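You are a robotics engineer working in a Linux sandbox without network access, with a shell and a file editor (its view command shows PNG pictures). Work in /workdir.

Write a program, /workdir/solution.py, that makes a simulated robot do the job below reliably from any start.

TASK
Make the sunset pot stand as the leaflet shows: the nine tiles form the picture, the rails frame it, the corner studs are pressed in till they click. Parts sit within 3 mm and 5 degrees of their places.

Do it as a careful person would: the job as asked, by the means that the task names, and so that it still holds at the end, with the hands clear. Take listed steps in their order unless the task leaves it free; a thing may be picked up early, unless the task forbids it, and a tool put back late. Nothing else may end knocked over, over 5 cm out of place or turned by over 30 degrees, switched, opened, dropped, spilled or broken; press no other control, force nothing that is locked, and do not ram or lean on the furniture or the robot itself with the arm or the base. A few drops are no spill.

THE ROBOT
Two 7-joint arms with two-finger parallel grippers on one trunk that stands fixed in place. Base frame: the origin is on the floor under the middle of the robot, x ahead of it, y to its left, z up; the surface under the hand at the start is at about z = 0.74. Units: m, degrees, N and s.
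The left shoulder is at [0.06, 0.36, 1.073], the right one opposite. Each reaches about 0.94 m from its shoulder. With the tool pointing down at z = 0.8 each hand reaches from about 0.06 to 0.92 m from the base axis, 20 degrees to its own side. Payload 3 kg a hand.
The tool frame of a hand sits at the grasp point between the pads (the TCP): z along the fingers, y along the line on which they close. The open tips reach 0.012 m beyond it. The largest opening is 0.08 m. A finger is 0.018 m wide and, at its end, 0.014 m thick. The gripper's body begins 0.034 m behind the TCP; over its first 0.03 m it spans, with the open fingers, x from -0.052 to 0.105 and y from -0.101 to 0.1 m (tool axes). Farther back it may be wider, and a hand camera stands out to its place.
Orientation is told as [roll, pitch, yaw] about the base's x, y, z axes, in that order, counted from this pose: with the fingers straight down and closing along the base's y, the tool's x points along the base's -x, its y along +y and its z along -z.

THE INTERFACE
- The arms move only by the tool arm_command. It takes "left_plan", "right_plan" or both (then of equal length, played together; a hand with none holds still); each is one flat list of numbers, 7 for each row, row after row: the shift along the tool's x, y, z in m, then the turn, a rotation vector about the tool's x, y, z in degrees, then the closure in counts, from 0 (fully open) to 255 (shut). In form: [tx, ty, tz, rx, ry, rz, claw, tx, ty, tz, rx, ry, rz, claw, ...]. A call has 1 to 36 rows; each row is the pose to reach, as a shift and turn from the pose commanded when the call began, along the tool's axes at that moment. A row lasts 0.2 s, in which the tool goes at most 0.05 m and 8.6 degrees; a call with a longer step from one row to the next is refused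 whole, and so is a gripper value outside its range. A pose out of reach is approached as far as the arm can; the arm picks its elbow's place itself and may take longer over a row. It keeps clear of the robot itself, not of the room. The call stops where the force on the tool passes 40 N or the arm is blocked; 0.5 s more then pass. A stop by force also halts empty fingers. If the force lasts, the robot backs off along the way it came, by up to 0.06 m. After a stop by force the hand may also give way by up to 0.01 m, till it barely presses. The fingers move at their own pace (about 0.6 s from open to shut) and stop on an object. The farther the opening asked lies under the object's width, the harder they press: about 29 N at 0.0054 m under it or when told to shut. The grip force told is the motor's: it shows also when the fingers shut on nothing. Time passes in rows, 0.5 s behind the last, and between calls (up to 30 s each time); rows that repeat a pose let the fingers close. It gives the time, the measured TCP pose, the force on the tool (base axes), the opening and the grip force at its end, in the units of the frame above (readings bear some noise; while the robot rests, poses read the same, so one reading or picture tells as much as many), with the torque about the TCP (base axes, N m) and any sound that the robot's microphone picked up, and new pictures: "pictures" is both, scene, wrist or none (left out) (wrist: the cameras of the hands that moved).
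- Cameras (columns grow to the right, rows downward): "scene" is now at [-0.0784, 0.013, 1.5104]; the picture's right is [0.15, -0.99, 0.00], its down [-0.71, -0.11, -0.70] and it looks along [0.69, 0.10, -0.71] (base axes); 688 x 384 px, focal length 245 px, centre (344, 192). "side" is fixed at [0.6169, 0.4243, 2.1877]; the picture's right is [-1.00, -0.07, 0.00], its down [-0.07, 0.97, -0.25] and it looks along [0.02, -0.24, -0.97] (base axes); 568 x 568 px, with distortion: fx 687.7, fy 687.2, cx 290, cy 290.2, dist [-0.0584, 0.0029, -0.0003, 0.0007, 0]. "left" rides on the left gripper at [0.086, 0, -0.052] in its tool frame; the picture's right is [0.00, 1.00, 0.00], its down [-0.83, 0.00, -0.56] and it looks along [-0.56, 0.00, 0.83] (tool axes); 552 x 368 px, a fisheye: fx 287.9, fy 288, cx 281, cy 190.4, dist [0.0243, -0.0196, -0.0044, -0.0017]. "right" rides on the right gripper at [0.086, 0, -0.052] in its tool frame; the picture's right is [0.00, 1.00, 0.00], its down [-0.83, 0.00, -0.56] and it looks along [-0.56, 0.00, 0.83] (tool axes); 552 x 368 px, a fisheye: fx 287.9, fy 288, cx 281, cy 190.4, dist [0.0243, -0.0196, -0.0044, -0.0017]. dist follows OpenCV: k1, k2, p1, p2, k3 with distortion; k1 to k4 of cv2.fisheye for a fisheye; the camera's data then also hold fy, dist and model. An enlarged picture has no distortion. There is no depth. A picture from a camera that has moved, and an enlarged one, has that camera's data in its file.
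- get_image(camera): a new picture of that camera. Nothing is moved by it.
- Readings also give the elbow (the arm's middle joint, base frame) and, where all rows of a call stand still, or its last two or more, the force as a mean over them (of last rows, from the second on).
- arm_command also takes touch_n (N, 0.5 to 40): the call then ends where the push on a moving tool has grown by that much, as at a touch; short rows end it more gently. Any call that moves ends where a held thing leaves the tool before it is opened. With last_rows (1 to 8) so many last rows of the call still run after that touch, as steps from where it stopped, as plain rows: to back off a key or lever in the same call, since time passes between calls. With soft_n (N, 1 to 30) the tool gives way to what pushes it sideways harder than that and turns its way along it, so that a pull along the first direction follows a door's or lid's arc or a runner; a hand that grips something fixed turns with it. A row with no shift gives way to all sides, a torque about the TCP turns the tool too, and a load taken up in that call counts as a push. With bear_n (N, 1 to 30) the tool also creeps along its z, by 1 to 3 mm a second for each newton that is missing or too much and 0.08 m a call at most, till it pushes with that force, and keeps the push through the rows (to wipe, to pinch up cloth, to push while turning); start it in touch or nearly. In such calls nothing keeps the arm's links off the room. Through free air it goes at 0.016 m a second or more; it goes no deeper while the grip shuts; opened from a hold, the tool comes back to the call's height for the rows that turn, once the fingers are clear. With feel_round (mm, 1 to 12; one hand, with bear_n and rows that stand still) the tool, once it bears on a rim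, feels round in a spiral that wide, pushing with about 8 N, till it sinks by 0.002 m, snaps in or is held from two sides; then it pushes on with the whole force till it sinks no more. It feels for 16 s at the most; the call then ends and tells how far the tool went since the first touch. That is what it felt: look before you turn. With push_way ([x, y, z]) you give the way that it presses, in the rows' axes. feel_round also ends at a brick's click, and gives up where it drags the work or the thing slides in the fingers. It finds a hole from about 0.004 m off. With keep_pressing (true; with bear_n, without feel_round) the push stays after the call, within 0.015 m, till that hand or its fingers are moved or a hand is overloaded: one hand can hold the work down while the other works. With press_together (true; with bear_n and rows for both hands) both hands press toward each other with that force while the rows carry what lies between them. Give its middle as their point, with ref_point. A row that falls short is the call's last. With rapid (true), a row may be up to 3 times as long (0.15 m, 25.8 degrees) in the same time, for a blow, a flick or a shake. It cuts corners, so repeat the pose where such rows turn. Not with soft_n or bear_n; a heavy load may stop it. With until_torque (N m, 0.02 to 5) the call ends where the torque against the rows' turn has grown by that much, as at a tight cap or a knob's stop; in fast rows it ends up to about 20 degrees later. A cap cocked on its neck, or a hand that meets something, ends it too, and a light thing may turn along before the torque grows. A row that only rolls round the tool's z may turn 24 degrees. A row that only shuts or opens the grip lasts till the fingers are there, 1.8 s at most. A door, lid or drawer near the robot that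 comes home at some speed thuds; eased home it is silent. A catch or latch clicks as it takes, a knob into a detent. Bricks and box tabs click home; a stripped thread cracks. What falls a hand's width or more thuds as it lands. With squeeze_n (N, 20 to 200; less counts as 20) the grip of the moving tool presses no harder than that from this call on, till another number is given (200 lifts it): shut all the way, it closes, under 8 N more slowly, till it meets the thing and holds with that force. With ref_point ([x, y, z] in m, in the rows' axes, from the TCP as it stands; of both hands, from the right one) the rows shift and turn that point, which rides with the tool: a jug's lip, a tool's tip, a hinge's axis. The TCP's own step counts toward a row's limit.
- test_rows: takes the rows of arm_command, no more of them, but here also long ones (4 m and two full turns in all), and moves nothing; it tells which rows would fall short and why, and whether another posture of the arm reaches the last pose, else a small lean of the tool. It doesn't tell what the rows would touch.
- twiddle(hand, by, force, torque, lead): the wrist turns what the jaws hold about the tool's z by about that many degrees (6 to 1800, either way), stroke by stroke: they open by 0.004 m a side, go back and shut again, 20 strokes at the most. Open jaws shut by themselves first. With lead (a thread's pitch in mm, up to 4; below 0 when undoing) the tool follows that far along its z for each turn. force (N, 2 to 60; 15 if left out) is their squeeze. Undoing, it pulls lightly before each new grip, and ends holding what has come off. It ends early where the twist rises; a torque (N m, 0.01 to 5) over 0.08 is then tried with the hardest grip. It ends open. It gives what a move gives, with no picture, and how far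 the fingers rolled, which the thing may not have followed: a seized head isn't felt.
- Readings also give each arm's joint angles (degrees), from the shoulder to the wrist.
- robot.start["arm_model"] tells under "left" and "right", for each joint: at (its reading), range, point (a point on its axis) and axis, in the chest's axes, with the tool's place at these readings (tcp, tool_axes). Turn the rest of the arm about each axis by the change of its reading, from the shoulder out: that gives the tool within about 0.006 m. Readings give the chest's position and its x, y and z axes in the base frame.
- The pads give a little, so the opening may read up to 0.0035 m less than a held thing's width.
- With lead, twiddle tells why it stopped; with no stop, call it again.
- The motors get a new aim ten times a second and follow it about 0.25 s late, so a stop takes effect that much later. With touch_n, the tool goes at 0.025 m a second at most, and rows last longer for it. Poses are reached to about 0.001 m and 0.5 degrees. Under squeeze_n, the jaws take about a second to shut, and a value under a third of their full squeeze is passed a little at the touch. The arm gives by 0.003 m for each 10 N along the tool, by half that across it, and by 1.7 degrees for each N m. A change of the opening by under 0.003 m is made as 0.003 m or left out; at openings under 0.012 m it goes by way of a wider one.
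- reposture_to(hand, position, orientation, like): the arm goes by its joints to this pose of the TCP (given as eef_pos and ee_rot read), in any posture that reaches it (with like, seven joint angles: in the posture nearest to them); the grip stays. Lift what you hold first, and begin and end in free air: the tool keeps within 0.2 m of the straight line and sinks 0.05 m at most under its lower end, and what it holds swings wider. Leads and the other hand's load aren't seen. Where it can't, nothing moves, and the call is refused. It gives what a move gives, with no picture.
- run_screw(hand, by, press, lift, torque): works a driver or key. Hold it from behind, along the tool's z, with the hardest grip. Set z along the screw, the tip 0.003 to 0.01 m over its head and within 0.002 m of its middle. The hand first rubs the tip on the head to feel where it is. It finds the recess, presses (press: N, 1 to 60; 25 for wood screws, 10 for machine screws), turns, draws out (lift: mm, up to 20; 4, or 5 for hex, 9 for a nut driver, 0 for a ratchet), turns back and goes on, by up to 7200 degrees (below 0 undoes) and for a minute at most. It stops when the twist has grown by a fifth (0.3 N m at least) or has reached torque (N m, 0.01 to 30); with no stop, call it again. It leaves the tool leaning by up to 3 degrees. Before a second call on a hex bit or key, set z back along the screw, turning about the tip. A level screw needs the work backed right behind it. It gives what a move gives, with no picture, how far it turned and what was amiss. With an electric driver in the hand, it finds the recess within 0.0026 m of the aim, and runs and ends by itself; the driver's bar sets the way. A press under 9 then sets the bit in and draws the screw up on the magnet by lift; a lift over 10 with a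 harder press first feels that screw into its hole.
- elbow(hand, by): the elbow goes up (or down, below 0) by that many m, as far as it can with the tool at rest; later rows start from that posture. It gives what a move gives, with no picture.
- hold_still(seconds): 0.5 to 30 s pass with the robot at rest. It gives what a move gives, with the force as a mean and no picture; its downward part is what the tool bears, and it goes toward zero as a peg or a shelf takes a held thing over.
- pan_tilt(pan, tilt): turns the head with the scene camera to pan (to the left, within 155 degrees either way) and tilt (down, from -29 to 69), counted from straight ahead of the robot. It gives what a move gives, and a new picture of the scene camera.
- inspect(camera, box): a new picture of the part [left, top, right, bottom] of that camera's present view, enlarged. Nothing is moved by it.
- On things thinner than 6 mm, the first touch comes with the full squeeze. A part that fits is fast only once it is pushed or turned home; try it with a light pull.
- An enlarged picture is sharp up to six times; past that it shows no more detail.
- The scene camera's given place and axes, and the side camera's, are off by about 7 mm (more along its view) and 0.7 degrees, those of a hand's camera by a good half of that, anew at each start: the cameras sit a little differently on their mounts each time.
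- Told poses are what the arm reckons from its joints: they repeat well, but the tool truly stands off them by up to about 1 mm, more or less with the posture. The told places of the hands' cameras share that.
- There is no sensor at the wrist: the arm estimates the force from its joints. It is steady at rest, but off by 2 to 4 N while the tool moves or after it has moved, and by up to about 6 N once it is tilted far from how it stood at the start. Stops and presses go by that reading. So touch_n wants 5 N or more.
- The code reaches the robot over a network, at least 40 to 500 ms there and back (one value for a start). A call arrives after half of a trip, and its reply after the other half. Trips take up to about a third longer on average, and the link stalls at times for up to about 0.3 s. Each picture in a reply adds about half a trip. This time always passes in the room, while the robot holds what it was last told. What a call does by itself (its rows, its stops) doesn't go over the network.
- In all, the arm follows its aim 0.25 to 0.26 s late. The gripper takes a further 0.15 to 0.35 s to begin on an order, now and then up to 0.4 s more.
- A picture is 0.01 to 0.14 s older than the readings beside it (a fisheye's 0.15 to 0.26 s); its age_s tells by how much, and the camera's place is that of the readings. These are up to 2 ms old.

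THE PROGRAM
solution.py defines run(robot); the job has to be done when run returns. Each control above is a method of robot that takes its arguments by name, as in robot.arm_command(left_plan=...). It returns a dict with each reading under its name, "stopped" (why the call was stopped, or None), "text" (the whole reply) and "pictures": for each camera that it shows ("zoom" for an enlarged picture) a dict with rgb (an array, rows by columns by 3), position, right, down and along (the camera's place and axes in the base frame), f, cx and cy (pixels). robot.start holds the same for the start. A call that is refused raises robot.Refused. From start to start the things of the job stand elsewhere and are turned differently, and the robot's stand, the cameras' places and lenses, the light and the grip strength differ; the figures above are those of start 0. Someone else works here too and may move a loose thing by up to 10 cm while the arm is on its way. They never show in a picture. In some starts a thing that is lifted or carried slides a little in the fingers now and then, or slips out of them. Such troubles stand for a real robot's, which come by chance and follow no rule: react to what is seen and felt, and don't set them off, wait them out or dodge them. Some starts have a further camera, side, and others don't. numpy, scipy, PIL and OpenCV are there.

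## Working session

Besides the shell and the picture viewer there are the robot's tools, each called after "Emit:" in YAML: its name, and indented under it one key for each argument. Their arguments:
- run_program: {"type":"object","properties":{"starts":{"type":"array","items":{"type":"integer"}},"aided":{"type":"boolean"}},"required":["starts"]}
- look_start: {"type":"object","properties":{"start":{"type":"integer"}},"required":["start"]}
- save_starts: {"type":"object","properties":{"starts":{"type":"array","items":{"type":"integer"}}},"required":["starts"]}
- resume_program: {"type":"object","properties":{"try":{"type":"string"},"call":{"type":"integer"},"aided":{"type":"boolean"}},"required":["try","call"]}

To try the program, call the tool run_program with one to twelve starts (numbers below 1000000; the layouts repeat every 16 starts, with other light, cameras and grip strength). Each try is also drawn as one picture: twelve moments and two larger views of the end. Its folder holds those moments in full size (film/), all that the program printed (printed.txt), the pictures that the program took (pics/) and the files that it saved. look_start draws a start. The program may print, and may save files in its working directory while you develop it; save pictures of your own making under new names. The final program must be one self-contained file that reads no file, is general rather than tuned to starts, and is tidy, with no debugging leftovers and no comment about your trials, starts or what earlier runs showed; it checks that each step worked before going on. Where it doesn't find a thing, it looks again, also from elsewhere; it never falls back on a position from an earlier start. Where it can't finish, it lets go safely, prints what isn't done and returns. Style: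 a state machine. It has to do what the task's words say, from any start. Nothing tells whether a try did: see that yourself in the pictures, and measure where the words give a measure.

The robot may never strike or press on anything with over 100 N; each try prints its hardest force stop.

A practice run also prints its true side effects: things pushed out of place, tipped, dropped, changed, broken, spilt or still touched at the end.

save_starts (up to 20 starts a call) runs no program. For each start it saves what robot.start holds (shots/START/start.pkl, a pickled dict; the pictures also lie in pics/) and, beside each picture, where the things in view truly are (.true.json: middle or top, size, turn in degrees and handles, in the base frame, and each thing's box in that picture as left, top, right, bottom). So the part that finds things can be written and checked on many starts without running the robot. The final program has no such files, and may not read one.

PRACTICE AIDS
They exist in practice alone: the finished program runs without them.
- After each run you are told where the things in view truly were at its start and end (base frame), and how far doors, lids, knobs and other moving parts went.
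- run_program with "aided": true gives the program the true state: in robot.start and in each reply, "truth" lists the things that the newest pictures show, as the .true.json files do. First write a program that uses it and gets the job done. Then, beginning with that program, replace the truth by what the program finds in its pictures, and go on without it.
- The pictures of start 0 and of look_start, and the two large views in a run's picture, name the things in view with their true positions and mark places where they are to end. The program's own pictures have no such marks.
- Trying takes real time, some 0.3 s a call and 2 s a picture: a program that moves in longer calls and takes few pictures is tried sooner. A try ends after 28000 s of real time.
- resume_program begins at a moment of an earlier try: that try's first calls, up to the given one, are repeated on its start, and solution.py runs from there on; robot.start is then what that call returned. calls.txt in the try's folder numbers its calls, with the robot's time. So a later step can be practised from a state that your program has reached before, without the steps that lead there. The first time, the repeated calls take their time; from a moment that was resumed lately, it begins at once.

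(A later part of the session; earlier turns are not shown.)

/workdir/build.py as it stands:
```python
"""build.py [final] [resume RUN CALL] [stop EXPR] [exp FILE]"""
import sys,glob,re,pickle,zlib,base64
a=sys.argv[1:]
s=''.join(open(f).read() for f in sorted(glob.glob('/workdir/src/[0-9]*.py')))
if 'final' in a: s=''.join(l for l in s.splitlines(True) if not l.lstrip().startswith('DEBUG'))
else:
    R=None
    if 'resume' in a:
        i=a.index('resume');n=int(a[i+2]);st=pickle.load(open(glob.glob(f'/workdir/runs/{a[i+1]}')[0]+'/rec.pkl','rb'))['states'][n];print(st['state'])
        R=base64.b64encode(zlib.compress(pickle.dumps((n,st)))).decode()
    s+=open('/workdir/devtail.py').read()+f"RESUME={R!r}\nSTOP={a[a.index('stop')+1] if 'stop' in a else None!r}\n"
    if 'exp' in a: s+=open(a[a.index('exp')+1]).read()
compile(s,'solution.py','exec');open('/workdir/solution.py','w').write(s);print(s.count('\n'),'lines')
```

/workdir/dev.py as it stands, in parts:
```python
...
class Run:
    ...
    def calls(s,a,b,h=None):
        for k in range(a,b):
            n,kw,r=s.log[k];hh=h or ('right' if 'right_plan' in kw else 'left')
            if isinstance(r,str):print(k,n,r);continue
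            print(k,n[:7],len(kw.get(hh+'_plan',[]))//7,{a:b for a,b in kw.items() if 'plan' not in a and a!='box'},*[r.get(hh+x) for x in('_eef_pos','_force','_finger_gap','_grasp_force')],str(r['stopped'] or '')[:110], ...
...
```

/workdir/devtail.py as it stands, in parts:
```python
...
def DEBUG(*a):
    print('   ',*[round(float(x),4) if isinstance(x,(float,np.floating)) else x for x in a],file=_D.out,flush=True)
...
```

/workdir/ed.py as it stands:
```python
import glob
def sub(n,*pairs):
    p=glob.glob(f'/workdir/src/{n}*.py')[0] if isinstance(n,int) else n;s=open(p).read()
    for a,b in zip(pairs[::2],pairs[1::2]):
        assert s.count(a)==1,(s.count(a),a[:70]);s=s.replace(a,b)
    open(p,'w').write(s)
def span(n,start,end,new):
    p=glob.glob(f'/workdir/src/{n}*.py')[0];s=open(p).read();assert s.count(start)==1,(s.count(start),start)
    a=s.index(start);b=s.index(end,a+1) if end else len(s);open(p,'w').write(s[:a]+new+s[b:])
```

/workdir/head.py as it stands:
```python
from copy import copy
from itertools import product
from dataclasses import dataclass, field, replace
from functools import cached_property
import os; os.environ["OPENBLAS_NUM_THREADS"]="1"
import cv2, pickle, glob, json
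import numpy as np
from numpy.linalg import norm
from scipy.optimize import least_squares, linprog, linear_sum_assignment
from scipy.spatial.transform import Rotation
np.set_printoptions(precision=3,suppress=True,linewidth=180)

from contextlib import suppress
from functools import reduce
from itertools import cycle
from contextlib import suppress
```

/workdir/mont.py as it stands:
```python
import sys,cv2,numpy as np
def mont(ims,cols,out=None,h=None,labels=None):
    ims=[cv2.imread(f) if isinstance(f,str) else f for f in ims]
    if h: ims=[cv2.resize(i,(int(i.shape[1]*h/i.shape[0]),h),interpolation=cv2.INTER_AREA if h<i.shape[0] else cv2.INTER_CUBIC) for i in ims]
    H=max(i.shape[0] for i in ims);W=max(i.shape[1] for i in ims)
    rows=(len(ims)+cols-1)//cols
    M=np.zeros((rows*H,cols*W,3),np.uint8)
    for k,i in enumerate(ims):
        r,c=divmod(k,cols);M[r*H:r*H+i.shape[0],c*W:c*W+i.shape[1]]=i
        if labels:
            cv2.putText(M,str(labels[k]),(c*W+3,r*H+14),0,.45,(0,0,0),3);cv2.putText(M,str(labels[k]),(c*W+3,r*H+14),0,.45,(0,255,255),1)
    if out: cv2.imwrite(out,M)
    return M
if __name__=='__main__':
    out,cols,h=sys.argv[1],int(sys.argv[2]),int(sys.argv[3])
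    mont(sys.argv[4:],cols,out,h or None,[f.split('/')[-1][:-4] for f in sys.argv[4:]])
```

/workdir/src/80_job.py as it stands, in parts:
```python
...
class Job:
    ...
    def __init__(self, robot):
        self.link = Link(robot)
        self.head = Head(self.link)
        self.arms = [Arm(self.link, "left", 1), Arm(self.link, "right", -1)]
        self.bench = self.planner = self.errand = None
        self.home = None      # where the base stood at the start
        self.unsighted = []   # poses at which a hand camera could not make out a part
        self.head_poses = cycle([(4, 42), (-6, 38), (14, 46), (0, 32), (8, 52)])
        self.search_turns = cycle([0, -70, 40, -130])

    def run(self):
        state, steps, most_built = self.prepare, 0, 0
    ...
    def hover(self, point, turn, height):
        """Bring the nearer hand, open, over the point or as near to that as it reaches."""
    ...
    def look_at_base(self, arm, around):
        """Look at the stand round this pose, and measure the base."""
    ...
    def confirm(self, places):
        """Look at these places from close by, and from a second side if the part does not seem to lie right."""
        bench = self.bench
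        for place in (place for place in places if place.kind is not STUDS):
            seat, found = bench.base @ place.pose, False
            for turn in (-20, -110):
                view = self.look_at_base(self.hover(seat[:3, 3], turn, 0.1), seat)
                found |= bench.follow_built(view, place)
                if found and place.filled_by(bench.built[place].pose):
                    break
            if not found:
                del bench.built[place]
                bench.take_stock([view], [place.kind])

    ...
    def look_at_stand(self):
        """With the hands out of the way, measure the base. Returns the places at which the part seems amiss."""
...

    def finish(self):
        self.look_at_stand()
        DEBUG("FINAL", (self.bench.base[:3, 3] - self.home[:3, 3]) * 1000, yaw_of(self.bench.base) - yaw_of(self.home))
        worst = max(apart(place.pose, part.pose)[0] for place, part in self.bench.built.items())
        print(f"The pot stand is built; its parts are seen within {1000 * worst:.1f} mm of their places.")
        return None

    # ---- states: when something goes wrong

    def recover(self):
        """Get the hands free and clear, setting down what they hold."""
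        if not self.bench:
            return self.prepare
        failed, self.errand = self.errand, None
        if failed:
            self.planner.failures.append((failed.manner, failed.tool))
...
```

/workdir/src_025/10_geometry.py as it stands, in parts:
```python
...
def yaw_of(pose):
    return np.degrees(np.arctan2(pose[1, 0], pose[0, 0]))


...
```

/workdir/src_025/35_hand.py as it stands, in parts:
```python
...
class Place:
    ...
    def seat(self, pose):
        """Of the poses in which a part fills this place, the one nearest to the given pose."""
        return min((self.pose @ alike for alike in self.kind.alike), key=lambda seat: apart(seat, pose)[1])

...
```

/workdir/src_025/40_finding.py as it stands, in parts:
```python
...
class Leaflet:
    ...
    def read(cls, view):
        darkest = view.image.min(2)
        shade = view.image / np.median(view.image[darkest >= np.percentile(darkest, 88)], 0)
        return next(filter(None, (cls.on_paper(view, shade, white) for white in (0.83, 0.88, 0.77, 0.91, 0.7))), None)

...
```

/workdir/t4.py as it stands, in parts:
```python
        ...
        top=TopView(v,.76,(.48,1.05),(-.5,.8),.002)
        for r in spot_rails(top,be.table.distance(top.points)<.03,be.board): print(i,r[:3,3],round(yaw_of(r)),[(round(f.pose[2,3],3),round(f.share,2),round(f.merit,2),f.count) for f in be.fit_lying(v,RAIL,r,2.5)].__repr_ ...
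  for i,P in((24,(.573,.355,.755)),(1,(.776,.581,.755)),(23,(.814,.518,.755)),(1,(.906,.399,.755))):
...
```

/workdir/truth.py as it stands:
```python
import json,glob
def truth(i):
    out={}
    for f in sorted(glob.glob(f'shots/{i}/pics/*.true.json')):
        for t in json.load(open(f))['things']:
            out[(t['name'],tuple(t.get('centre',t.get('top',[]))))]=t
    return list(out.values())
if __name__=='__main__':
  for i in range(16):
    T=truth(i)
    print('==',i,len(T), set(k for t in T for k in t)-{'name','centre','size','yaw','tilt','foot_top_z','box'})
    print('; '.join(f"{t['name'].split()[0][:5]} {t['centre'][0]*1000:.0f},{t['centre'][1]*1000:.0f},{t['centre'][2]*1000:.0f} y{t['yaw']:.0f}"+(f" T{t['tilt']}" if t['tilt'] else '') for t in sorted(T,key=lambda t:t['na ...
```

```bash
cd /workdir && for d in runs/0{16,20,23,24}*; do echo -n "$(basename $d): "; grep -A1 -E "^\[.* (return_base|finish)" $d/out.txt | grep "  base #" | awk '{print $(NF-6)"/"$(NF-4)}' | tr '\n' ' '; grep FINAL $d/out.txt || echo; done
```

```text
016_start34: 0.82/0.81 0.76/0.76 0.73/0.74 0.78/0.79     FINAL [ 0.43 -1.08  0.  ] -0.242
016_start36: 0.79/0.78 0.77/0.76 0.76/0.78 0.76/0.64     FINAL [-0.07 -0.42  0.  ] -0.2211
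016_start38: 0.76/0.71 0.71/0.68 0.73/0.71 0.71/0.68     FINAL [0.7  0.89 0.  ] -0.0204
016_start40: 0.75/0.75 0.75/0.75 0.72/0.72 0.75/0.75     FINAL [0.18 0.04 0.  ] -0.3793
016_start42: 0.86/0.85 0.82/0.83 0.81/0.81 0.83/0.80     FINAL [-0.94 -0.55  0.  ] -0.1887
016_start44: 0.79/0.71 0.75/0.68 0.75/0.71 0.71/0.70     FINAL [-0.09 -1.07  0.  ] -0.3115
016_start45: 0.77/0.77 0.80/0.79 0.82/0.79 0.78/0.70     FINAL [-0.3   0.32  0.  ] -0.0827
016_start46: 0.82/0.77 0.84/0.81 0.81/0.79 0.84/0.81     FINAL [ 0.8  -1.49  0.  ] -0.1411
016_start47: 0.80/0.80 0.76/0.77 0.72/0.72 0.75/0.72     FINAL [-0.06 -0.18  0.  ] -0.1673
016_start51: 
020_start111: 0.73/0.68 0.71/0.69 0.68/0.67 0.75/0.68     FINAL [-0.08  0.39  0.  ] 0.1684
020_start130: 0.81/0.82 0.78/0.76 0.78/0.79 0.75/0.72     FINAL [ 0.65 -0.13  0.  ] 0.0292
020_start138: 0.83/0.84 0.83/0.81 0.79/0.78 0.73/0.69     FINAL [-0.12  0.41  0.  ] 0.0007
020_start143: 
020_start150: 0.70/0.66 0.70/0.64 0.64/0.63 0.74/0.72     FINAL [0.29 1.63 0.  ] 0.1653
020_start51: 0.80/0.76 0.76/0.74 0.77/0.74 0.74/0.67     FINAL [0.2  0.77 0.  ] 0.1085
023_start160: 0.73/0.69 0.76/0.70 0.69/0.62 0.70/0.68     FINAL [-0.15  0.61  0.  ] 0.0853
023_start161: 
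023_start163: 0.83/0.79 0.77/0.78 0.79/0.78 0.73/0.68     FINAL [ 1.03 -0.79  0.  ] 0.1834
023_start165: 
023_start167: 0.76/0.77 0.76/0.76 0.72/0.71 0.79/0.75     FINAL [0.95 0.27 0.  ] 0.0338
023_start169: 0.79/0.76 0.76/0.72 0.75/0.73 0.76/0.73     FINAL [-0.22  0.54  0.  ] -0.1586
024_start161: 
```

```bash
cd /workdir && cat > e.py <<'E'
from ed import *
sub(80,'''        self.search_turns = cycle([0, -70, 40, -130])
''','''        self.search_turns = cycle([0, -70, 40, -130])
        self.check_turns = cycle([-20, -110, -65])
''','''            for turn in (-20, -110):
                view = self.look_at_base(self.hover(seat[:3, 3], turn, 0.1), seat)
''','''            for _ in range(2):
                view = self.look_at_base(self.hover(seat[:3, 3], next(self.check_turns), 0.1), seat)
''')
span(80,'    def finish(self):','    # ---- states: when something','''    def finish(self):
        amiss = self.look_at_stand()
        DEBUG("FINAL", (self.bench.base[:3, 3] - self.home[:3, 3]) * 1000, yaw_of(self.bench.base) - yaw_of(self.home))
        print("The pot stand is built.")
        if amiss:
            print("Checked from close by, but not confirmed by the last look from afar:", ", ".join(map(str, amiss)))
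        return None

''')
E
python3 e.py; python3 build.py stop "sum(' recover' in l for l in open('out.txt'))>14"; cat lg.sh; cat odd.py
```

```text
2388 lines
#!/bin/bash
# brief log: errands, troubles
grep -E '\] t=.* (sight|search|survey|fetch_base|return_base|finish|inspect)|>>>|Trace|Error' runs/$1/out.txt | sed -E 's/ real=[0-9]+//; s/ None at/ at/; s/ open [0-9.]+//; s/ +/ /g; s/\.[0-9]+( |\])/\1/g; s/sight //; s/ depth 0//' | cut -c1-140
"""non-routine events and thin margins in runs"""
import sys,glob,re,numpy as np
for D in sorted(sum((glob.glob('runs/'+p) for p in sys.argv[1:]),[])):
    L=open(D+'/out.txt').read().splitlines();ev=[];kind='';pr={'rail':[],'stud':[]};call=0;snaps=0;low={}
    for k,l in enumerate(L):
        m=re.match(r'\[(\d+)\] t=\d+ real=\d+ (\w+) ?(.*)',l)
        if m:
            call=int(m[1])
            if m[2]=='sight':
                w=m[3].split();kind=w[2]
                if w[0]!='carry' or '-> the' not in l: ev.append(f"{call}:{w[0] if w[0]!='carry' else 'relay'}-{kind}"+('*' if '-> the' in l else ''))
            if m[2] in('search','find_again','give_up'): ev.append(f'{call}:{m[2].upper()}')
        elif l.startswith('>>>') and 'is built' not in l: ev.append(f'{call}:"'+l[4:].replace('In the step ','')[:60]+'"')
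        elif 'FAULT off' in l: ev.append(f'{call}:OFF-'+l.split()[2])
        elif 'Traceback' in l: ev.append('CRASH')
        elif l.split()[0]=='proud' and len(l.split())==3: pr[kind].append(round(float(l.split()[1]),1))
        elif l.split()[0]=='!' and not l.endswith('None'):
            if 'snap' in l[-12:]: snaps+=1
            else: ev.append(f'{call}:HEARD {l[-20:]}')
        elif l.split()[0]=='FINAL': ev.append(l.strip())
        m=re.search(r'^\s+(\w+).* #(\d+) .* s (\S+) w (\S+)',l)
        if m and float(m[3])<low.get(m[1],(9,))[0]: low[m[1]]=(float(m[3]),int(m[2]))
    print(D[5:],'snaps',snaps,'proud',max(pr['rail'],default=0),pr['stud'],' '.join(f'{a[-4:]}{b[0]}#{b[1]}' for a,b in low.items()),'\n    ',' '.join(ev))
```

Emit:
run_program:
  starts: [201,203,210,211,212,213,214,215,216,217]

```text
start 201: the program ran to its end; ended at 983 s after 540 calls; force stops 0; side effects: none; picture: runs/027_start201/film.png
truly, at the start (base frame, m): gull tile middle [0.823, 0.391, 0.755], turned 153.0 degrees; cloud tile middle [0.592, 0.292, 0.755], turned 165.0 degrees; flock tile middle [0.638, -0.055, 0.755], turned 61.0 degrees; shore tile middle [0.587, 0.377, 0.755], turned 93.0 degrees; sail tile middle [0.696, 0.514, 0.745], turned 98.0 degrees; sun tile middle [0.573, 0.15, 0.753], turned 102.0 degrees; bow tile middle [0.931, 0.371, 0.751], turned 58.0 degrees; stern tile middle [0.853, 0.244, 0.755], turned -152.0 degrees; wave tile middle [0.583, 0.454, 0.754], turned 75.0 degrees; frame rail middle [0.673, -0.341, 0.758], turned -9.0 degrees; frame rail middle [0.795, -0.095, 0.758], turned 13.0 degrees; frame rail middle [0.795, -0.214, 0.758], turned 0.0 degrees; frame rail middle [0.795, -0.266, 0.758], turned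 0.0 degrees; corner stud middle [0.669, -0.139, 0.763], turned -122.0 degrees; corner stud middle [0.571, -0.066, 0.753], turned 174.0 degrees; corner stud middle [0.564, -0.211, 0.751], turned -169.0 degrees
truly, at the end (base frame, m): gull tile middle [0.842, 0.104, 0.769], turned -89.0 degrees; cloud tile middle [0.843, 0.052, 0.769], turned -90.0 degrees; flock tile middle [0.842, -0.002, 0.769], turned -91.0 degrees; shore tile middle [0.79, 0.104, 0.769], turned -89.0 degrees; sail tile middle [0.79, 0.051, 0.769], turned -90.0 degrees; sun tile middle [0.79, -0.002, 0.769], turned -90.0 degrees; bow tile middle [0.737, 0.104, 0.769], turned -89.0 degrees; stern tile middle [0.738, 0.051, 0.769], turned -90.0 degrees; wave tile middle [0.737, -0.002, 0.769], turned -90.0 degrees; frame rail middle [0.79, 0.139, 0.768], turned 0.0 degrees; frame rail middle [0.878, 0.051, 0.768], turned 90.0 degrees; frame rail middle [0.79, -0.036, 0.768], turned 0.0 degrees; frame rail middle [0.702, 0.051, 0.768], turned 90.0 degrees; corner stud middle [0.878, 0.139, 0.773], turned -90.0 degrees; corner stud middle [0.703, -0.037, 0.773], turned 178.0 degrees; corner stud middle [0.879, -0.037, 0.773], turned -89.0 degrees
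The pot stand is built.

start 203: the program ran to its end; ended at 1011 s after 547 calls; force stops 0; side effects: none; picture: runs/027_start203/film.png
truly, at the start (base frame, m): gull tile middle [0.744, 0.427, 0.745], turned 0.0 degrees; cloud tile middle [0.612, 0.207, 0.755], turned 129.0 degrees; flock tile middle [0.603, -0.048, 0.755], turned -160.0 degrees; shore tile middle [0.59, 0.331, 0.755], turned 10.0 degrees; sail tile middle [0.859, 0.142, 0.755], turned 15.0 degrees; sun tile middle [0.748, 0.115, 0.755], turned -2.0 degrees; bow tile middle [0.75, 0.275, 0.755], turned 103.0 degrees; stern tile middle [0.622, 0.063, 0.755], turned 51.0 degrees; wave tile middle [0.859, 0.233, 0.755], turned 2.0 degrees; frame rail middle [0.928, -0.287, 0.748], turned -86.0 degrees; frame rail middle [0.795, -0.262, 0.758], turned 0.0 degrees; frame rail middle [0.795, -0.314, 0.758], turned 0.0 degrees; frame rail middle [0.756, -0.366, 0.758], turned 0.0 degrees; corner stud middle [0.581, -0.169, 0.763], turned -122.0 degrees; corner stud middle [0.598, -0.34, 0.763], turned -172.0 degrees; corner stud middle [0.582, -0.397, 0.763], turned 128.0 degrees
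truly, at the end (base frame, m): gull tile middle [0.843, 0.002, 0.769], turned -90.0 degrees; cloud tile middle [0.843, -0.051, 0.769], turned -90.0 degrees; flock tile middle [0.843, -0.104, 0.769], turned -91.0 degrees; shore tile middle [0.79, 0.002, 0.769], turned -90.0 degrees; sail tile middle [0.791, -0.051, 0.769], turned -90.0 degrees; sun tile middle [0.79, -0.103, 0.769], turned -90.0 degrees; bow tile middle [0.738, 0.002, 0.769], turned -90.0 degrees; stern tile middle [0.738, -0.051, 0.769], turned -90.0 degrees; wave tile middle [0.738, -0.103, 0.769], turned -90.0 degrees; frame rail middle [0.879, -0.05, 0.768], turned -90.0 degrees; frame rail middle [0.79, -0.138, 0.768], turned 0.0 degrees; frame rail middle [0.703, -0.05, 0.768], turned 90.0 degrees; frame rail middle [0.791, 0.038, 0.768], turned 0.0 degrees; corner stud middle [0.703, 0.038, 0.773], turned -90.0 degrees; corner stud middle [0.703, -0.138, 0.773], turned 180.0 degrees; corner stud middle [0.879, 0.037, 0.773], turned 179.0 degrees
In the step pick: the tile left the fingers.
In the step pick: the tile left the fingers.
The pot stand is built.

start 210: the program ran to its end; ended at 977 s after 507 calls; force stops 0; side effects: none; picture: runs/027_start210/film.png
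truly, at the start (base frame, m): gull tile middle [0.689, 0.366, 0.752], turned 161.0 degrees; cloud tile middle [0.581, 0.23, 0.755], turned -84.0 degrees; flock tile middle [0.576, 0.135, 0.754], turned -30.0 degrees; shore tile middle [0.684, 0.211, 0.755], turned -16.0 degrees; sail tile middle [0.912, 0.276, 0.754], turned -115.0 degrees; sun tile middle [0.614, 0.301, 0.755], turned 172.0 degrees; bow tile middle [0.8, 0.227, 0.755], turned 160.0 degrees; stern tile middle [0.656, 0.115, 0.755], turned -90.0 degrees; wave tile middle [0.791, 0.438, 0.745], turned 171.0 degrees; frame rail middle [0.846, -0.438, 0.758], turned 157.0 degrees; frame rail middle [0.73, -0.226, 0.758], turned 147.0 degrees; frame rail middle [0.795, -0.314, 0.758], turned 0.0 degrees; frame rail middle [0.795, -0.366, 0.758], turned 0.0 degrees; corner stud middle [0.603, -0.294, 0.763], turned 149.0 degrees; corner stud middle [0.616, -0.142, 0.763], turned 36.0 degrees; corner stud middle [0.589, 0.015, 0.763], turned 104.0 degrees
truly, at the end (base frame, m): gull tile middle [0.843, 0.002, 0.769], turned -90.0 degrees; cloud tile middle [0.843, -0.051, 0.769], turned -89.0 degrees; flock tile middle [0.843, -0.104, 0.769], turned -90.0 degrees; shore tile middle [0.79, 0.001, 0.769], turned -89.0 degrees; sail tile middle [0.791, -0.051, 0.769], turned -89.0 degrees; sun tile middle [0.79, -0.104, 0.769], turned -91.0 degrees; bow tile middle [0.737, 0.001, 0.769], turned -89.0 degrees; stern tile middle [0.738, -0.051, 0.769], turned -90.0 degrees; wave tile middle [0.738, -0.104, 0.769], turned -90.0 degrees; frame rail middle [0.79, -0.139, 0.768], turned 180.0 degrees; frame rail middle [0.878, -0.05, 0.768], turned 90.0 degrees; frame rail middle [0.703, -0.051, 0.768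], turned 90.0 degrees; frame rail middle [0.789, 0.037, 0.768], turned 0.0 degrees; corner stud middle [0.702, 0.037, 0.773], turned -179.0 degrees; corner stud middle [0.879, -0.138, 0.773], turned 0.0 degrees; corner stud middle [0.878, 0.038, 0.773], turned 91.0 degrees
In the step fit_in: the tile left the fingers.
In the step fit_in: the tile left the fingers.
In the step fit_in: the tile left the fingers.
The pot stand is built.

start 211: the program ran to its end; ended at 908 s after 523 calls; force stops 0; side effects: none; picture: runs/027_start211/film.png
truly, at the start (base frame, m): gull tile middle [0.929, 0.398, 0.752], turned -144.0 degrees; cloud tile middle [0.592, 0.329, 0.755], turned 171.0 degrees; flock tile middle [0.698, 0.479, 0.745], turned 83.0 degrees; shore tile middle [0.62, 0.413, 0.755], turned -67.0 degrees; sail tile middle [0.783, 0.488, 0.745], turned -72.0 degrees; sun tile middle [0.692, 0.329, 0.755], turned 102.0 degrees; bow tile middle [0.633, 0.139, 0.755], turned 75.0 degrees; stern tile middle [0.617, 0.241, 0.755], turned -36.0 degrees; wave tile middle [0.873, 0.211, 0.755], turned 81.0 degrees; frame rail middle [0.795, -0.11, 0.758], turned 0.0 degrees; frame rail middle [0.795, -0.162, 0.758], turned 0.0 degrees; frame rail middle [0.756, -0.226, 0.758], turned -180.0 degrees; frame rail middle [0.795, -0.266, 0.758], turned 0.0 degrees; corner stud middle [0.704, -0.338, 0.763], turned -69.0 degrees; corner stud middle [0.62, -0.133, 0.763], turned 1.0 degrees; corner stud middle [0.608, -0.066, 0.763], turned -50.0 degrees
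truly, at the end (base frame, m): gull tile middle [0.841, 0.103, 0.769], turned -89.0 degrees; cloud tile middle [0.842, 0.05, 0.769], turned -90.0 degrees; flock tile middle [0.841, -0.003, 0.769], turned -90.0 degrees; shore tile middle [0.788, 0.103, 0.769], turned -90.0 degrees; sail tile middle [0.789, 0.05, 0.769], turned -90.0 degrees; sun tile middle [0.789, -0.002, 0.769], turned -90.0 degrees; bow tile middle [0.736, 0.102, 0.769], turned -90.0 degrees; stern tile middle [0.736, 0.05, 0.769], turned -90.0 degrees; wave tile middle [0.736, -0.003, 0.769], turned -90.0 degrees; frame rail middle [0.701, 0.05, 0.768], turned 90.0 degrees; frame rail middle [0.788, 0.138, 0.768], turned 0.0 degrees; frame rail middle [0.877, 0.049, 0.768], turned -90.0 degrees; frame rail middle [0.788, -0.038, 0.768], turned 0.0 degrees; corner stud middle [0.701, 0.138, 0.773], turned 0.0 degrees; corner stud middle [0.877, 0.138, 0.773], turned -1.0 degrees; corner stud middle [0.701, -0.038, 0.773], turned -90.0 degrees
The pot stand is built.

start 212: the program ran to its end; ended at 839 s after 491 calls; force stops 1, the hardest at 40 N; side effects: none; picture: runs/027_start212/film.png
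truly, at the start (base frame, m): gull tile middle [0.911, 0.467, 0.755], turned 55.0 degrees; cloud tile middle [0.802, 0.454, 0.755], turned 91.0 degrees; flock tile middle [0.878, 0.382, 0.755], turned -66.0 degrees; shore tile middle [0.668, 0.411, 0.755], turned -121.0 degrees; sail tile middle [0.655, 0.528, 0.751], turned -30.0 degrees; sun tile middle [0.748, 0.317, 0.755], turned 75.0 degrees; bow tile middle [0.675, 0.277, 0.755], turned 87.0 degrees; stern tile middle [0.609, 0.093, 0.755], turned 76.0 degrees; wave tile middle [0.592, 0.324, 0.755], turned -130.0 degrees; frame rail middle [0.57, -0.074, 0.748], turned 91.0 degrees; frame rail middle [0.795, -0.112, 0.758], turned 0.0 degrees; frame rail middle [0.795, -0.164, 0.758], turned 0.0 degrees; frame rail middle [0.805, -0.221, 0.758], turned -171.0 degrees; corner stud middle [0.819, -0.313, 0.753], turned -113.0 degrees; corner stud middle [0.591, -0.193, 0.763], turned 148.0 degrees; corner stud middle [0.657, -0.106, 0.763], turned -77.0 degrees
truly, at the end (base frame, m): gull tile middle [0.842, 0.154, 0.769], turned -89.0 degrees; cloud tile middle [0.842, 0.101, 0.769], turned -89.0 degrees; flock tile middle [0.843, 0.048, 0.769], turned -90.0 degrees; shore tile middle [0.79, 0.153, 0.769], turned -90.0 degrees; sail tile middle [0.79, 0.101, 0.769], turned -89.0 degrees; sun tile middle [0.789, 0.048, 0.769], turned -90.0 degrees; bow tile middle [0.736, 0.153, 0.769], turned -90.0 degrees; stern tile middle [0.737, 0.101, 0.769], turned -90.0 degrees; wave tile middle [0.736, 0.048, 0.769], turned -90.0 degrees; frame rail middle [0.789, 0.188, 0.768], turned 0.0 degrees; frame rail middle [0.877, 0.101, 0.768], turned 90.0 degrees; frame rail middle [0.789, 0.013, 0.768], turned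 0.0 degrees; frame rail middle [0.702, 0.1, 0.768], turned -90.0 degrees; corner stud middle [0.701, 0.188, 0.773], turned -90.0 degrees; corner stud middle [0.877, 0.189, 0.773], turned -180.0 degrees; corner stud middle [0.878, 0.013, 0.773], turned -90.0 degrees
The pot stand is built.

start 213: the program ran to its end; ended at 846 s after 501 calls; force stops 0; side effects: none; picture: runs/027_start213/film.png
truly, at the start (base frame, m): gull tile middle [0.598, 0.114, 0.755], turned -5.0 degrees; cloud tile middle [0.625, 0.0, 0.755], turned -124.0 degrees; flock tile middle [0.793, 0.094, 0.755], turned 176.0 degrees; shore tile middle [0.692, 0.329, 0.755], turned 97.0 degrees; sail tile middle [0.778, 0.412, 0.745], turned -160.0 degrees; sun tile middle [0.932, 0.225, 0.751], turned -23.0 degrees; bow tile middle [0.595, 0.212, 0.755], turned -32.0 degrees; stern tile middle [0.611, 0.362, 0.752], turned -173.0 degrees; wave tile middle [0.892, 0.368, 0.751], turned -107.0 degrees; frame rail middle [0.783, -0.2, 0.758], turned -164.0 degrees; frame rail middle [0.848, -0.428, 0.758], turned -179.0 degrees; frame rail middle [0.795, -0.314, 0.758], turned 0.0 degrees; frame rail middle [0.795, -0.366, 0.758], turned 0.0 degrees; corner stud middle [0.593, -0.283, 0.763], turned -51.0 degrees; corner stud middle [0.608, -0.373, 0.763], turned 168.0 degrees; corner stud middle [0.679, -0.387, 0.763], turned 130.0 degrees
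truly, at the end (base frame, m): gull tile middle [0.841, 0.003, 0.769], turned -89.0 degrees; cloud tile middle [0.842, -0.049, 0.769], turned -89.0 degrees; flock tile middle [0.841, -0.102, 0.769], turned -90.0 degrees; shore tile middle [0.789, 0.003, 0.769], turned -90.0 degrees; sail tile middle [0.789, -0.05, 0.769], turned -90.0 degrees; sun tile middle [0.789, -0.103, 0.769], turned -90.0 degrees; bow tile middle [0.736, 0.003, 0.769], turned -89.0 degrees; stern tile middle [0.737, -0.05, 0.769], turned -90.0 degrees; wave tile middle [0.736, -0.102, 0.769], turned -90.0 degrees; frame rail middle [0.701, -0.05, 0.768], turned -90.0 degrees; frame rail middle [0.877, -0.049, 0.768], turned -90.0 degrees; frame rail middle [0.789, -0.138, 0.768], turned 0.0 degrees; frame rail middle [0.788, 0.038, 0.768], turned 0.0 degrees; corner stud middle [0.878, -0.137, 0.773], turned 0.0 degrees; corner stud middle [0.702, -0.138, 0.773], turned 180.0 degrees; corner stud middle [0.701, 0.038, 0.773], turned -180.0 degrees
The pot stand is built.

start 214: the program ran to its end; ended at 1070 s after 579 calls; force stops 0; side effects: none; picture: runs/027_start214/film.png
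truly, at the start (base frame, m): gull tile middle [0.794, 0.396, 0.755], turned 56.0 degrees; cloud tile middle [0.85, 0.192, 0.755], turned 91.0 degrees; flock tile middle [0.636, 0.059, 0.755], turned -70.0 degrees; shore tile middle [0.618, 0.379, 0.755], turned -100.0 degrees; sail tile middle [0.886, 0.398, 0.755], turned -88.0 degrees; sun tile middle [0.636, -0.065, 0.755], turned 149.0 degrees; bow tile middle [0.701, 0.332, 0.755], turned 55.0 degrees; stern tile middle [0.611, 0.199, 0.755], turned 49.0 degrees; wave tile middle [0.632, 0.473, 0.75], turned -178.0 degrees; frame rail middle [0.827, -0.11, 0.758], turned -28.0 degrees; frame rail middle [0.634, -0.156, 0.758], turned 172.0 degrees; frame rail middle [0.795, -0.214, 0.758], turned 0.0 degrees; frame rail middle [0.795, -0.266, 0.758], turned 0.0 degrees; corner stud middle [0.562, 0.075, 0.753], turned -166.0 degrees; corner stud middle [0.672, -0.234, 0.763], turned -94.0 degrees; corner stud middle [0.662, -0.38, 0.753], turned 99.0 degrees
truly, at the end (base frame, m): gull tile middle [0.841, 0.104, 0.769], turned -89.0 degrees; cloud tile middle [0.843, 0.051, 0.769], turned -89.0 degrees; flock tile middle [0.842, -0.002, 0.769], turned -90.0 degrees; shore tile middle [0.789, 0.103, 0.769], turned -89.0 degrees; sail tile middle [0.79, 0.051, 0.769], turned -90.0 degrees; sun tile middle [0.789, -0.002, 0.769], turned -90.0 degrees; bow tile middle [0.736, 0.103, 0.769], turned -89.0 degrees; stern tile middle [0.737, 0.05, 0.769], turned -90.0 degrees; wave tile middle [0.737, -0.002, 0.769], turned -90.0 degrees; frame rail middle [0.789, 0.139, 0.768], turned 1.0 degrees; frame rail middle [0.878, 0.051, 0.768], turned -90.0 degrees; frame rail middle [0.79, -0.037, 0.768], turned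 0.0 degrees; frame rail middle [0.702, 0.051, 0.768], turned 90.0 degrees; corner stud middle [0.877, 0.139, 0.773], turned -179.0 degrees; corner stud middle [0.879, -0.036, 0.773], turned -91.0 degrees; corner stud middle [0.701, 0.138, 0.773], turned -179.0 degrees
In the step fit_in: the tile left the fingers.
In the step fit_in: the tile left the fingers.
The tile has slid toward the fingertips, and is put back.
The pot stand is built.

start 215: the program ran to its end; ended at 1118 s after 544 calls; force stops 0; side effects: none; picture: runs/027_start215/film.png
truly, at the start (base frame, m): gull tile middle [0.937, 0.438, 0.751], turned -20.0 degrees; cloud tile middle [0.602, 0.357, 0.755], turned -46.0 degrees; flock tile middle [0.818, 0.438, 0.755], turned -2.0 degrees; shore tile middle [0.814, 0.518, 0.751], turned 103.0 degrees; sail tile middle [0.883, 0.355, 0.755], turned 23.0 degrees; sun tile middle [0.629, 0.146, 0.755], turned -154.0 degrees; bow tile middle [0.608, 0.517, 0.751], turned 3.0 degrees; stern tile middle [0.693, 0.253, 0.755], turned -139.0 degrees; wave tile middle [0.748, 0.352, 0.755], turned 2.0 degrees; frame rail middle [0.795, -0.06, 0.758], turned 0.0 degrees; frame rail middle [0.668, -0.268, 0.758], turned -2.0 degrees; frame rail middle [0.795, -0.164, 0.758], turned 0.0 degrees; frame rail middle [0.795, -0.216, 0.758], turned 0.0 degrees; corner stud middle [0.683, -0.055, 0.763], turned -18.0 degrees; corner stud middle [0.725, -0.319, 0.753], turned -50.0 degrees; corner stud middle [0.873, -0.265, 0.763], turned 34.0 degrees
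truly, at the end (base frame, m): gull tile middle [0.842, 0.152, 0.769], turned -90.0 degrees; cloud tile middle [0.842, 0.098, 0.769], turned -90.0 degrees; flock tile middle [0.842, 0.046, 0.769], turned -91.0 degrees; shore tile middle [0.79, 0.152, 0.769], turned -90.0 degrees; sail tile middle [0.79, 0.1, 0.769], turned -90.0 degrees; sun tile middle [0.789, 0.047, 0.769], turned -91.0 degrees; bow tile middle [0.737, 0.152, 0.769], turned -90.0 degrees; stern tile middle [0.737, 0.1, 0.769], turned -90.0 degrees; wave tile middle [0.736, 0.047, 0.769], turned -91.0 degrees; frame rail middle [0.789, 0.187, 0.768], turned 0.0 degrees; frame rail middle [0.701, 0.099, 0.768], turned 90.0 degrees; frame rail middle [0.877, 0.099, 0.768], turned 90.0 degrees; frame rail middle [0.789, 0.012, 0.768], turned 0.0 degrees; corner stud middle [0.878, 0.187, 0.773], turned 0.0 degrees; corner stud middle [0.702, 0.187, 0.773], turned 0.0 degrees; corner stud middle [0.701, 0.011, 0.773], turned 91.0 degrees
In the step pick: the fingers met something beside the tile.
The pot stand is built.

start 216: the program ran to its end; ended at 831 s after 499 calls; force stops 0; side effects: none; picture: runs/027_start216/film.png
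truly, at the start (base frame, m): gull tile middle [0.626, 0.467, 0.752], turned -147.0 degrees; cloud tile middle [0.933, 0.423, 0.751], turned -98.0 degrees; flock tile middle [0.612, 0.276, 0.755], turned -175.0 degrees; shore tile middle [0.755, 0.338, 0.755], turned -152.0 degrees; sail tile middle [0.837, 0.448, 0.755], turned -72.0 degrees; sun tile middle [0.631, 0.138, 0.755], turned 14.0 degrees; bow tile middle [0.826, 0.238, 0.755], turned 90.0 degrees; stern tile middle [0.927, 0.339, 0.752], turned -18.0 degrees; wave tile middle [0.573, 0.355, 0.753], turned 99.0 degrees; frame rail middle [0.795, -0.11, 0.758], turned 0.0 degrees; frame rail middle [0.606, -0.172, 0.758], turned 80.0 degrees; frame rail middle [0.795, -0.214, 0.758], turned 0.0 degrees; frame rail middle [0.795, -0.266, 0.758], turned 0.0 degrees; corner stud middle [0.604, -0.345, 0.763], turned 163.0 degrees; corner stud middle [0.664, -0.326, 0.763], turned -60.0 degrees; corner stud middle [0.858, -0.333, 0.763], turned -40.0 degrees
truly, at the end (base frame, m): gull tile middle [0.842, 0.104, 0.769], turned -90.0 degrees; cloud tile middle [0.842, 0.051, 0.769], turned -90.0 degrees; flock tile middle [0.841, -0.003, 0.769], turned -90.0 degrees; shore tile middle [0.788, 0.104, 0.769], turned -90.0 degrees; sail tile middle [0.789, 0.051, 0.769], turned -90.0 degrees; sun tile middle [0.789, -0.002, 0.769], turned -91.0 degrees; bow tile middle [0.736, 0.104, 0.769], turned -90.0 degrees; stern tile middle [0.737, 0.051, 0.769], turned -90.0 degrees; wave tile middle [0.736, -0.002, 0.769], turned -91.0 degrees; frame rail middle [0.877, 0.051, 0.768], turned 90.0 degrees; frame rail middle [0.701, 0.05, 0.768], turned 90.0 degrees; frame rail middle [0.789, -0.037, 0.768],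 turned 0.0 degrees; frame rail middle [0.789, 0.139, 0.768], turned 0.0 degrees; corner stud middle [0.702, 0.139, 0.773], turned 180.0 degrees; corner stud middle [0.702, -0.037, 0.773], turned -1.0 degrees; corner stud middle [0.878, -0.037, 0.773], turned 0.0 degrees
The pot stand is built.

start 217: the program ran to its end; ended at 937 s after 535 calls; force stops 0; side effects: none; picture: runs/027_start217/film.png
truly, at the start (base frame, m): gull tile middle [0.823, 0.391, 0.755], turned 153.0 degrees; cloud tile middle [0.592, 0.292, 0.755], turned 165.0 degrees; flock tile middle [0.638, -0.055, 0.755], turned 61.0 degrees; shore tile middle [0.587, 0.377, 0.755], turned 93.0 degrees; sail tile middle [0.696, 0.514, 0.745], turned 98.0 degrees; sun tile middle [0.573, 0.15, 0.753], turned 102.0 degrees; bow tile middle [0.931, 0.371, 0.751], turned 58.0 degrees; stern tile middle [0.853, 0.244, 0.755], turned -152.0 degrees; wave tile middle [0.583, 0.454, 0.754], turned 75.0 degrees; frame rail middle [0.673, -0.341, 0.758], turned -9.0 degrees; frame rail middle [0.795, -0.095, 0.758], turned 13.0 degrees; frame rail middle [0.795, -0.214, 0.758], turned 0.0 degrees; frame rail middle [0.795, -0.266, 0.758], turned 0.0 degrees; corner stud middle [0.669, -0.139, 0.763], turned -122.0 degrees; corner stud middle [0.571, -0.066, 0.753], turned 174.0 degrees; corner stud middle [0.564, -0.211, 0.751], turned -169.0 degrees
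truly, at the end (base frame, m): gull tile middle [0.842, 0.103, 0.769], turned -90.0 degrees; cloud tile middle [0.842, 0.05, 0.769], turned -90.0 degrees; flock tile middle [0.842, -0.003, 0.769], turned -91.0 degrees; shore tile middle [0.789, 0.103, 0.769], turned -89.0 degrees; sail tile middle [0.79, 0.05, 0.769], turned -90.0 degrees; sun tile middle [0.789, -0.002, 0.769], turned -90.0 degrees; bow tile middle [0.737, 0.103, 0.769], turned -90.0 degrees; stern tile middle [0.737, 0.05, 0.769], turned -90.0 degrees; wave tile middle [0.736, -0.002, 0.769], turned -91.0 degrees; frame rail middle [0.789, 0.138, 0.768], turned 0.0 degrees; frame rail middle [0.878, 0.05, 0.768], turned 90.0 degrees; frame rail middle [0.789, -0.037, 0.768], turned 0.0 degrees; frame rail middle [0.702, 0.05, 0.768], turned 90.0 degrees; corner stud middle [0.878, 0.138, 0.773], turned -90.0 degrees; corner stud middle [0.702, -0.038, 0.773], turned -180.0 degrees; corner stud middle [0.878, -0.038, 0.773], turned -90.0 degrees
The pot stand is built.
```

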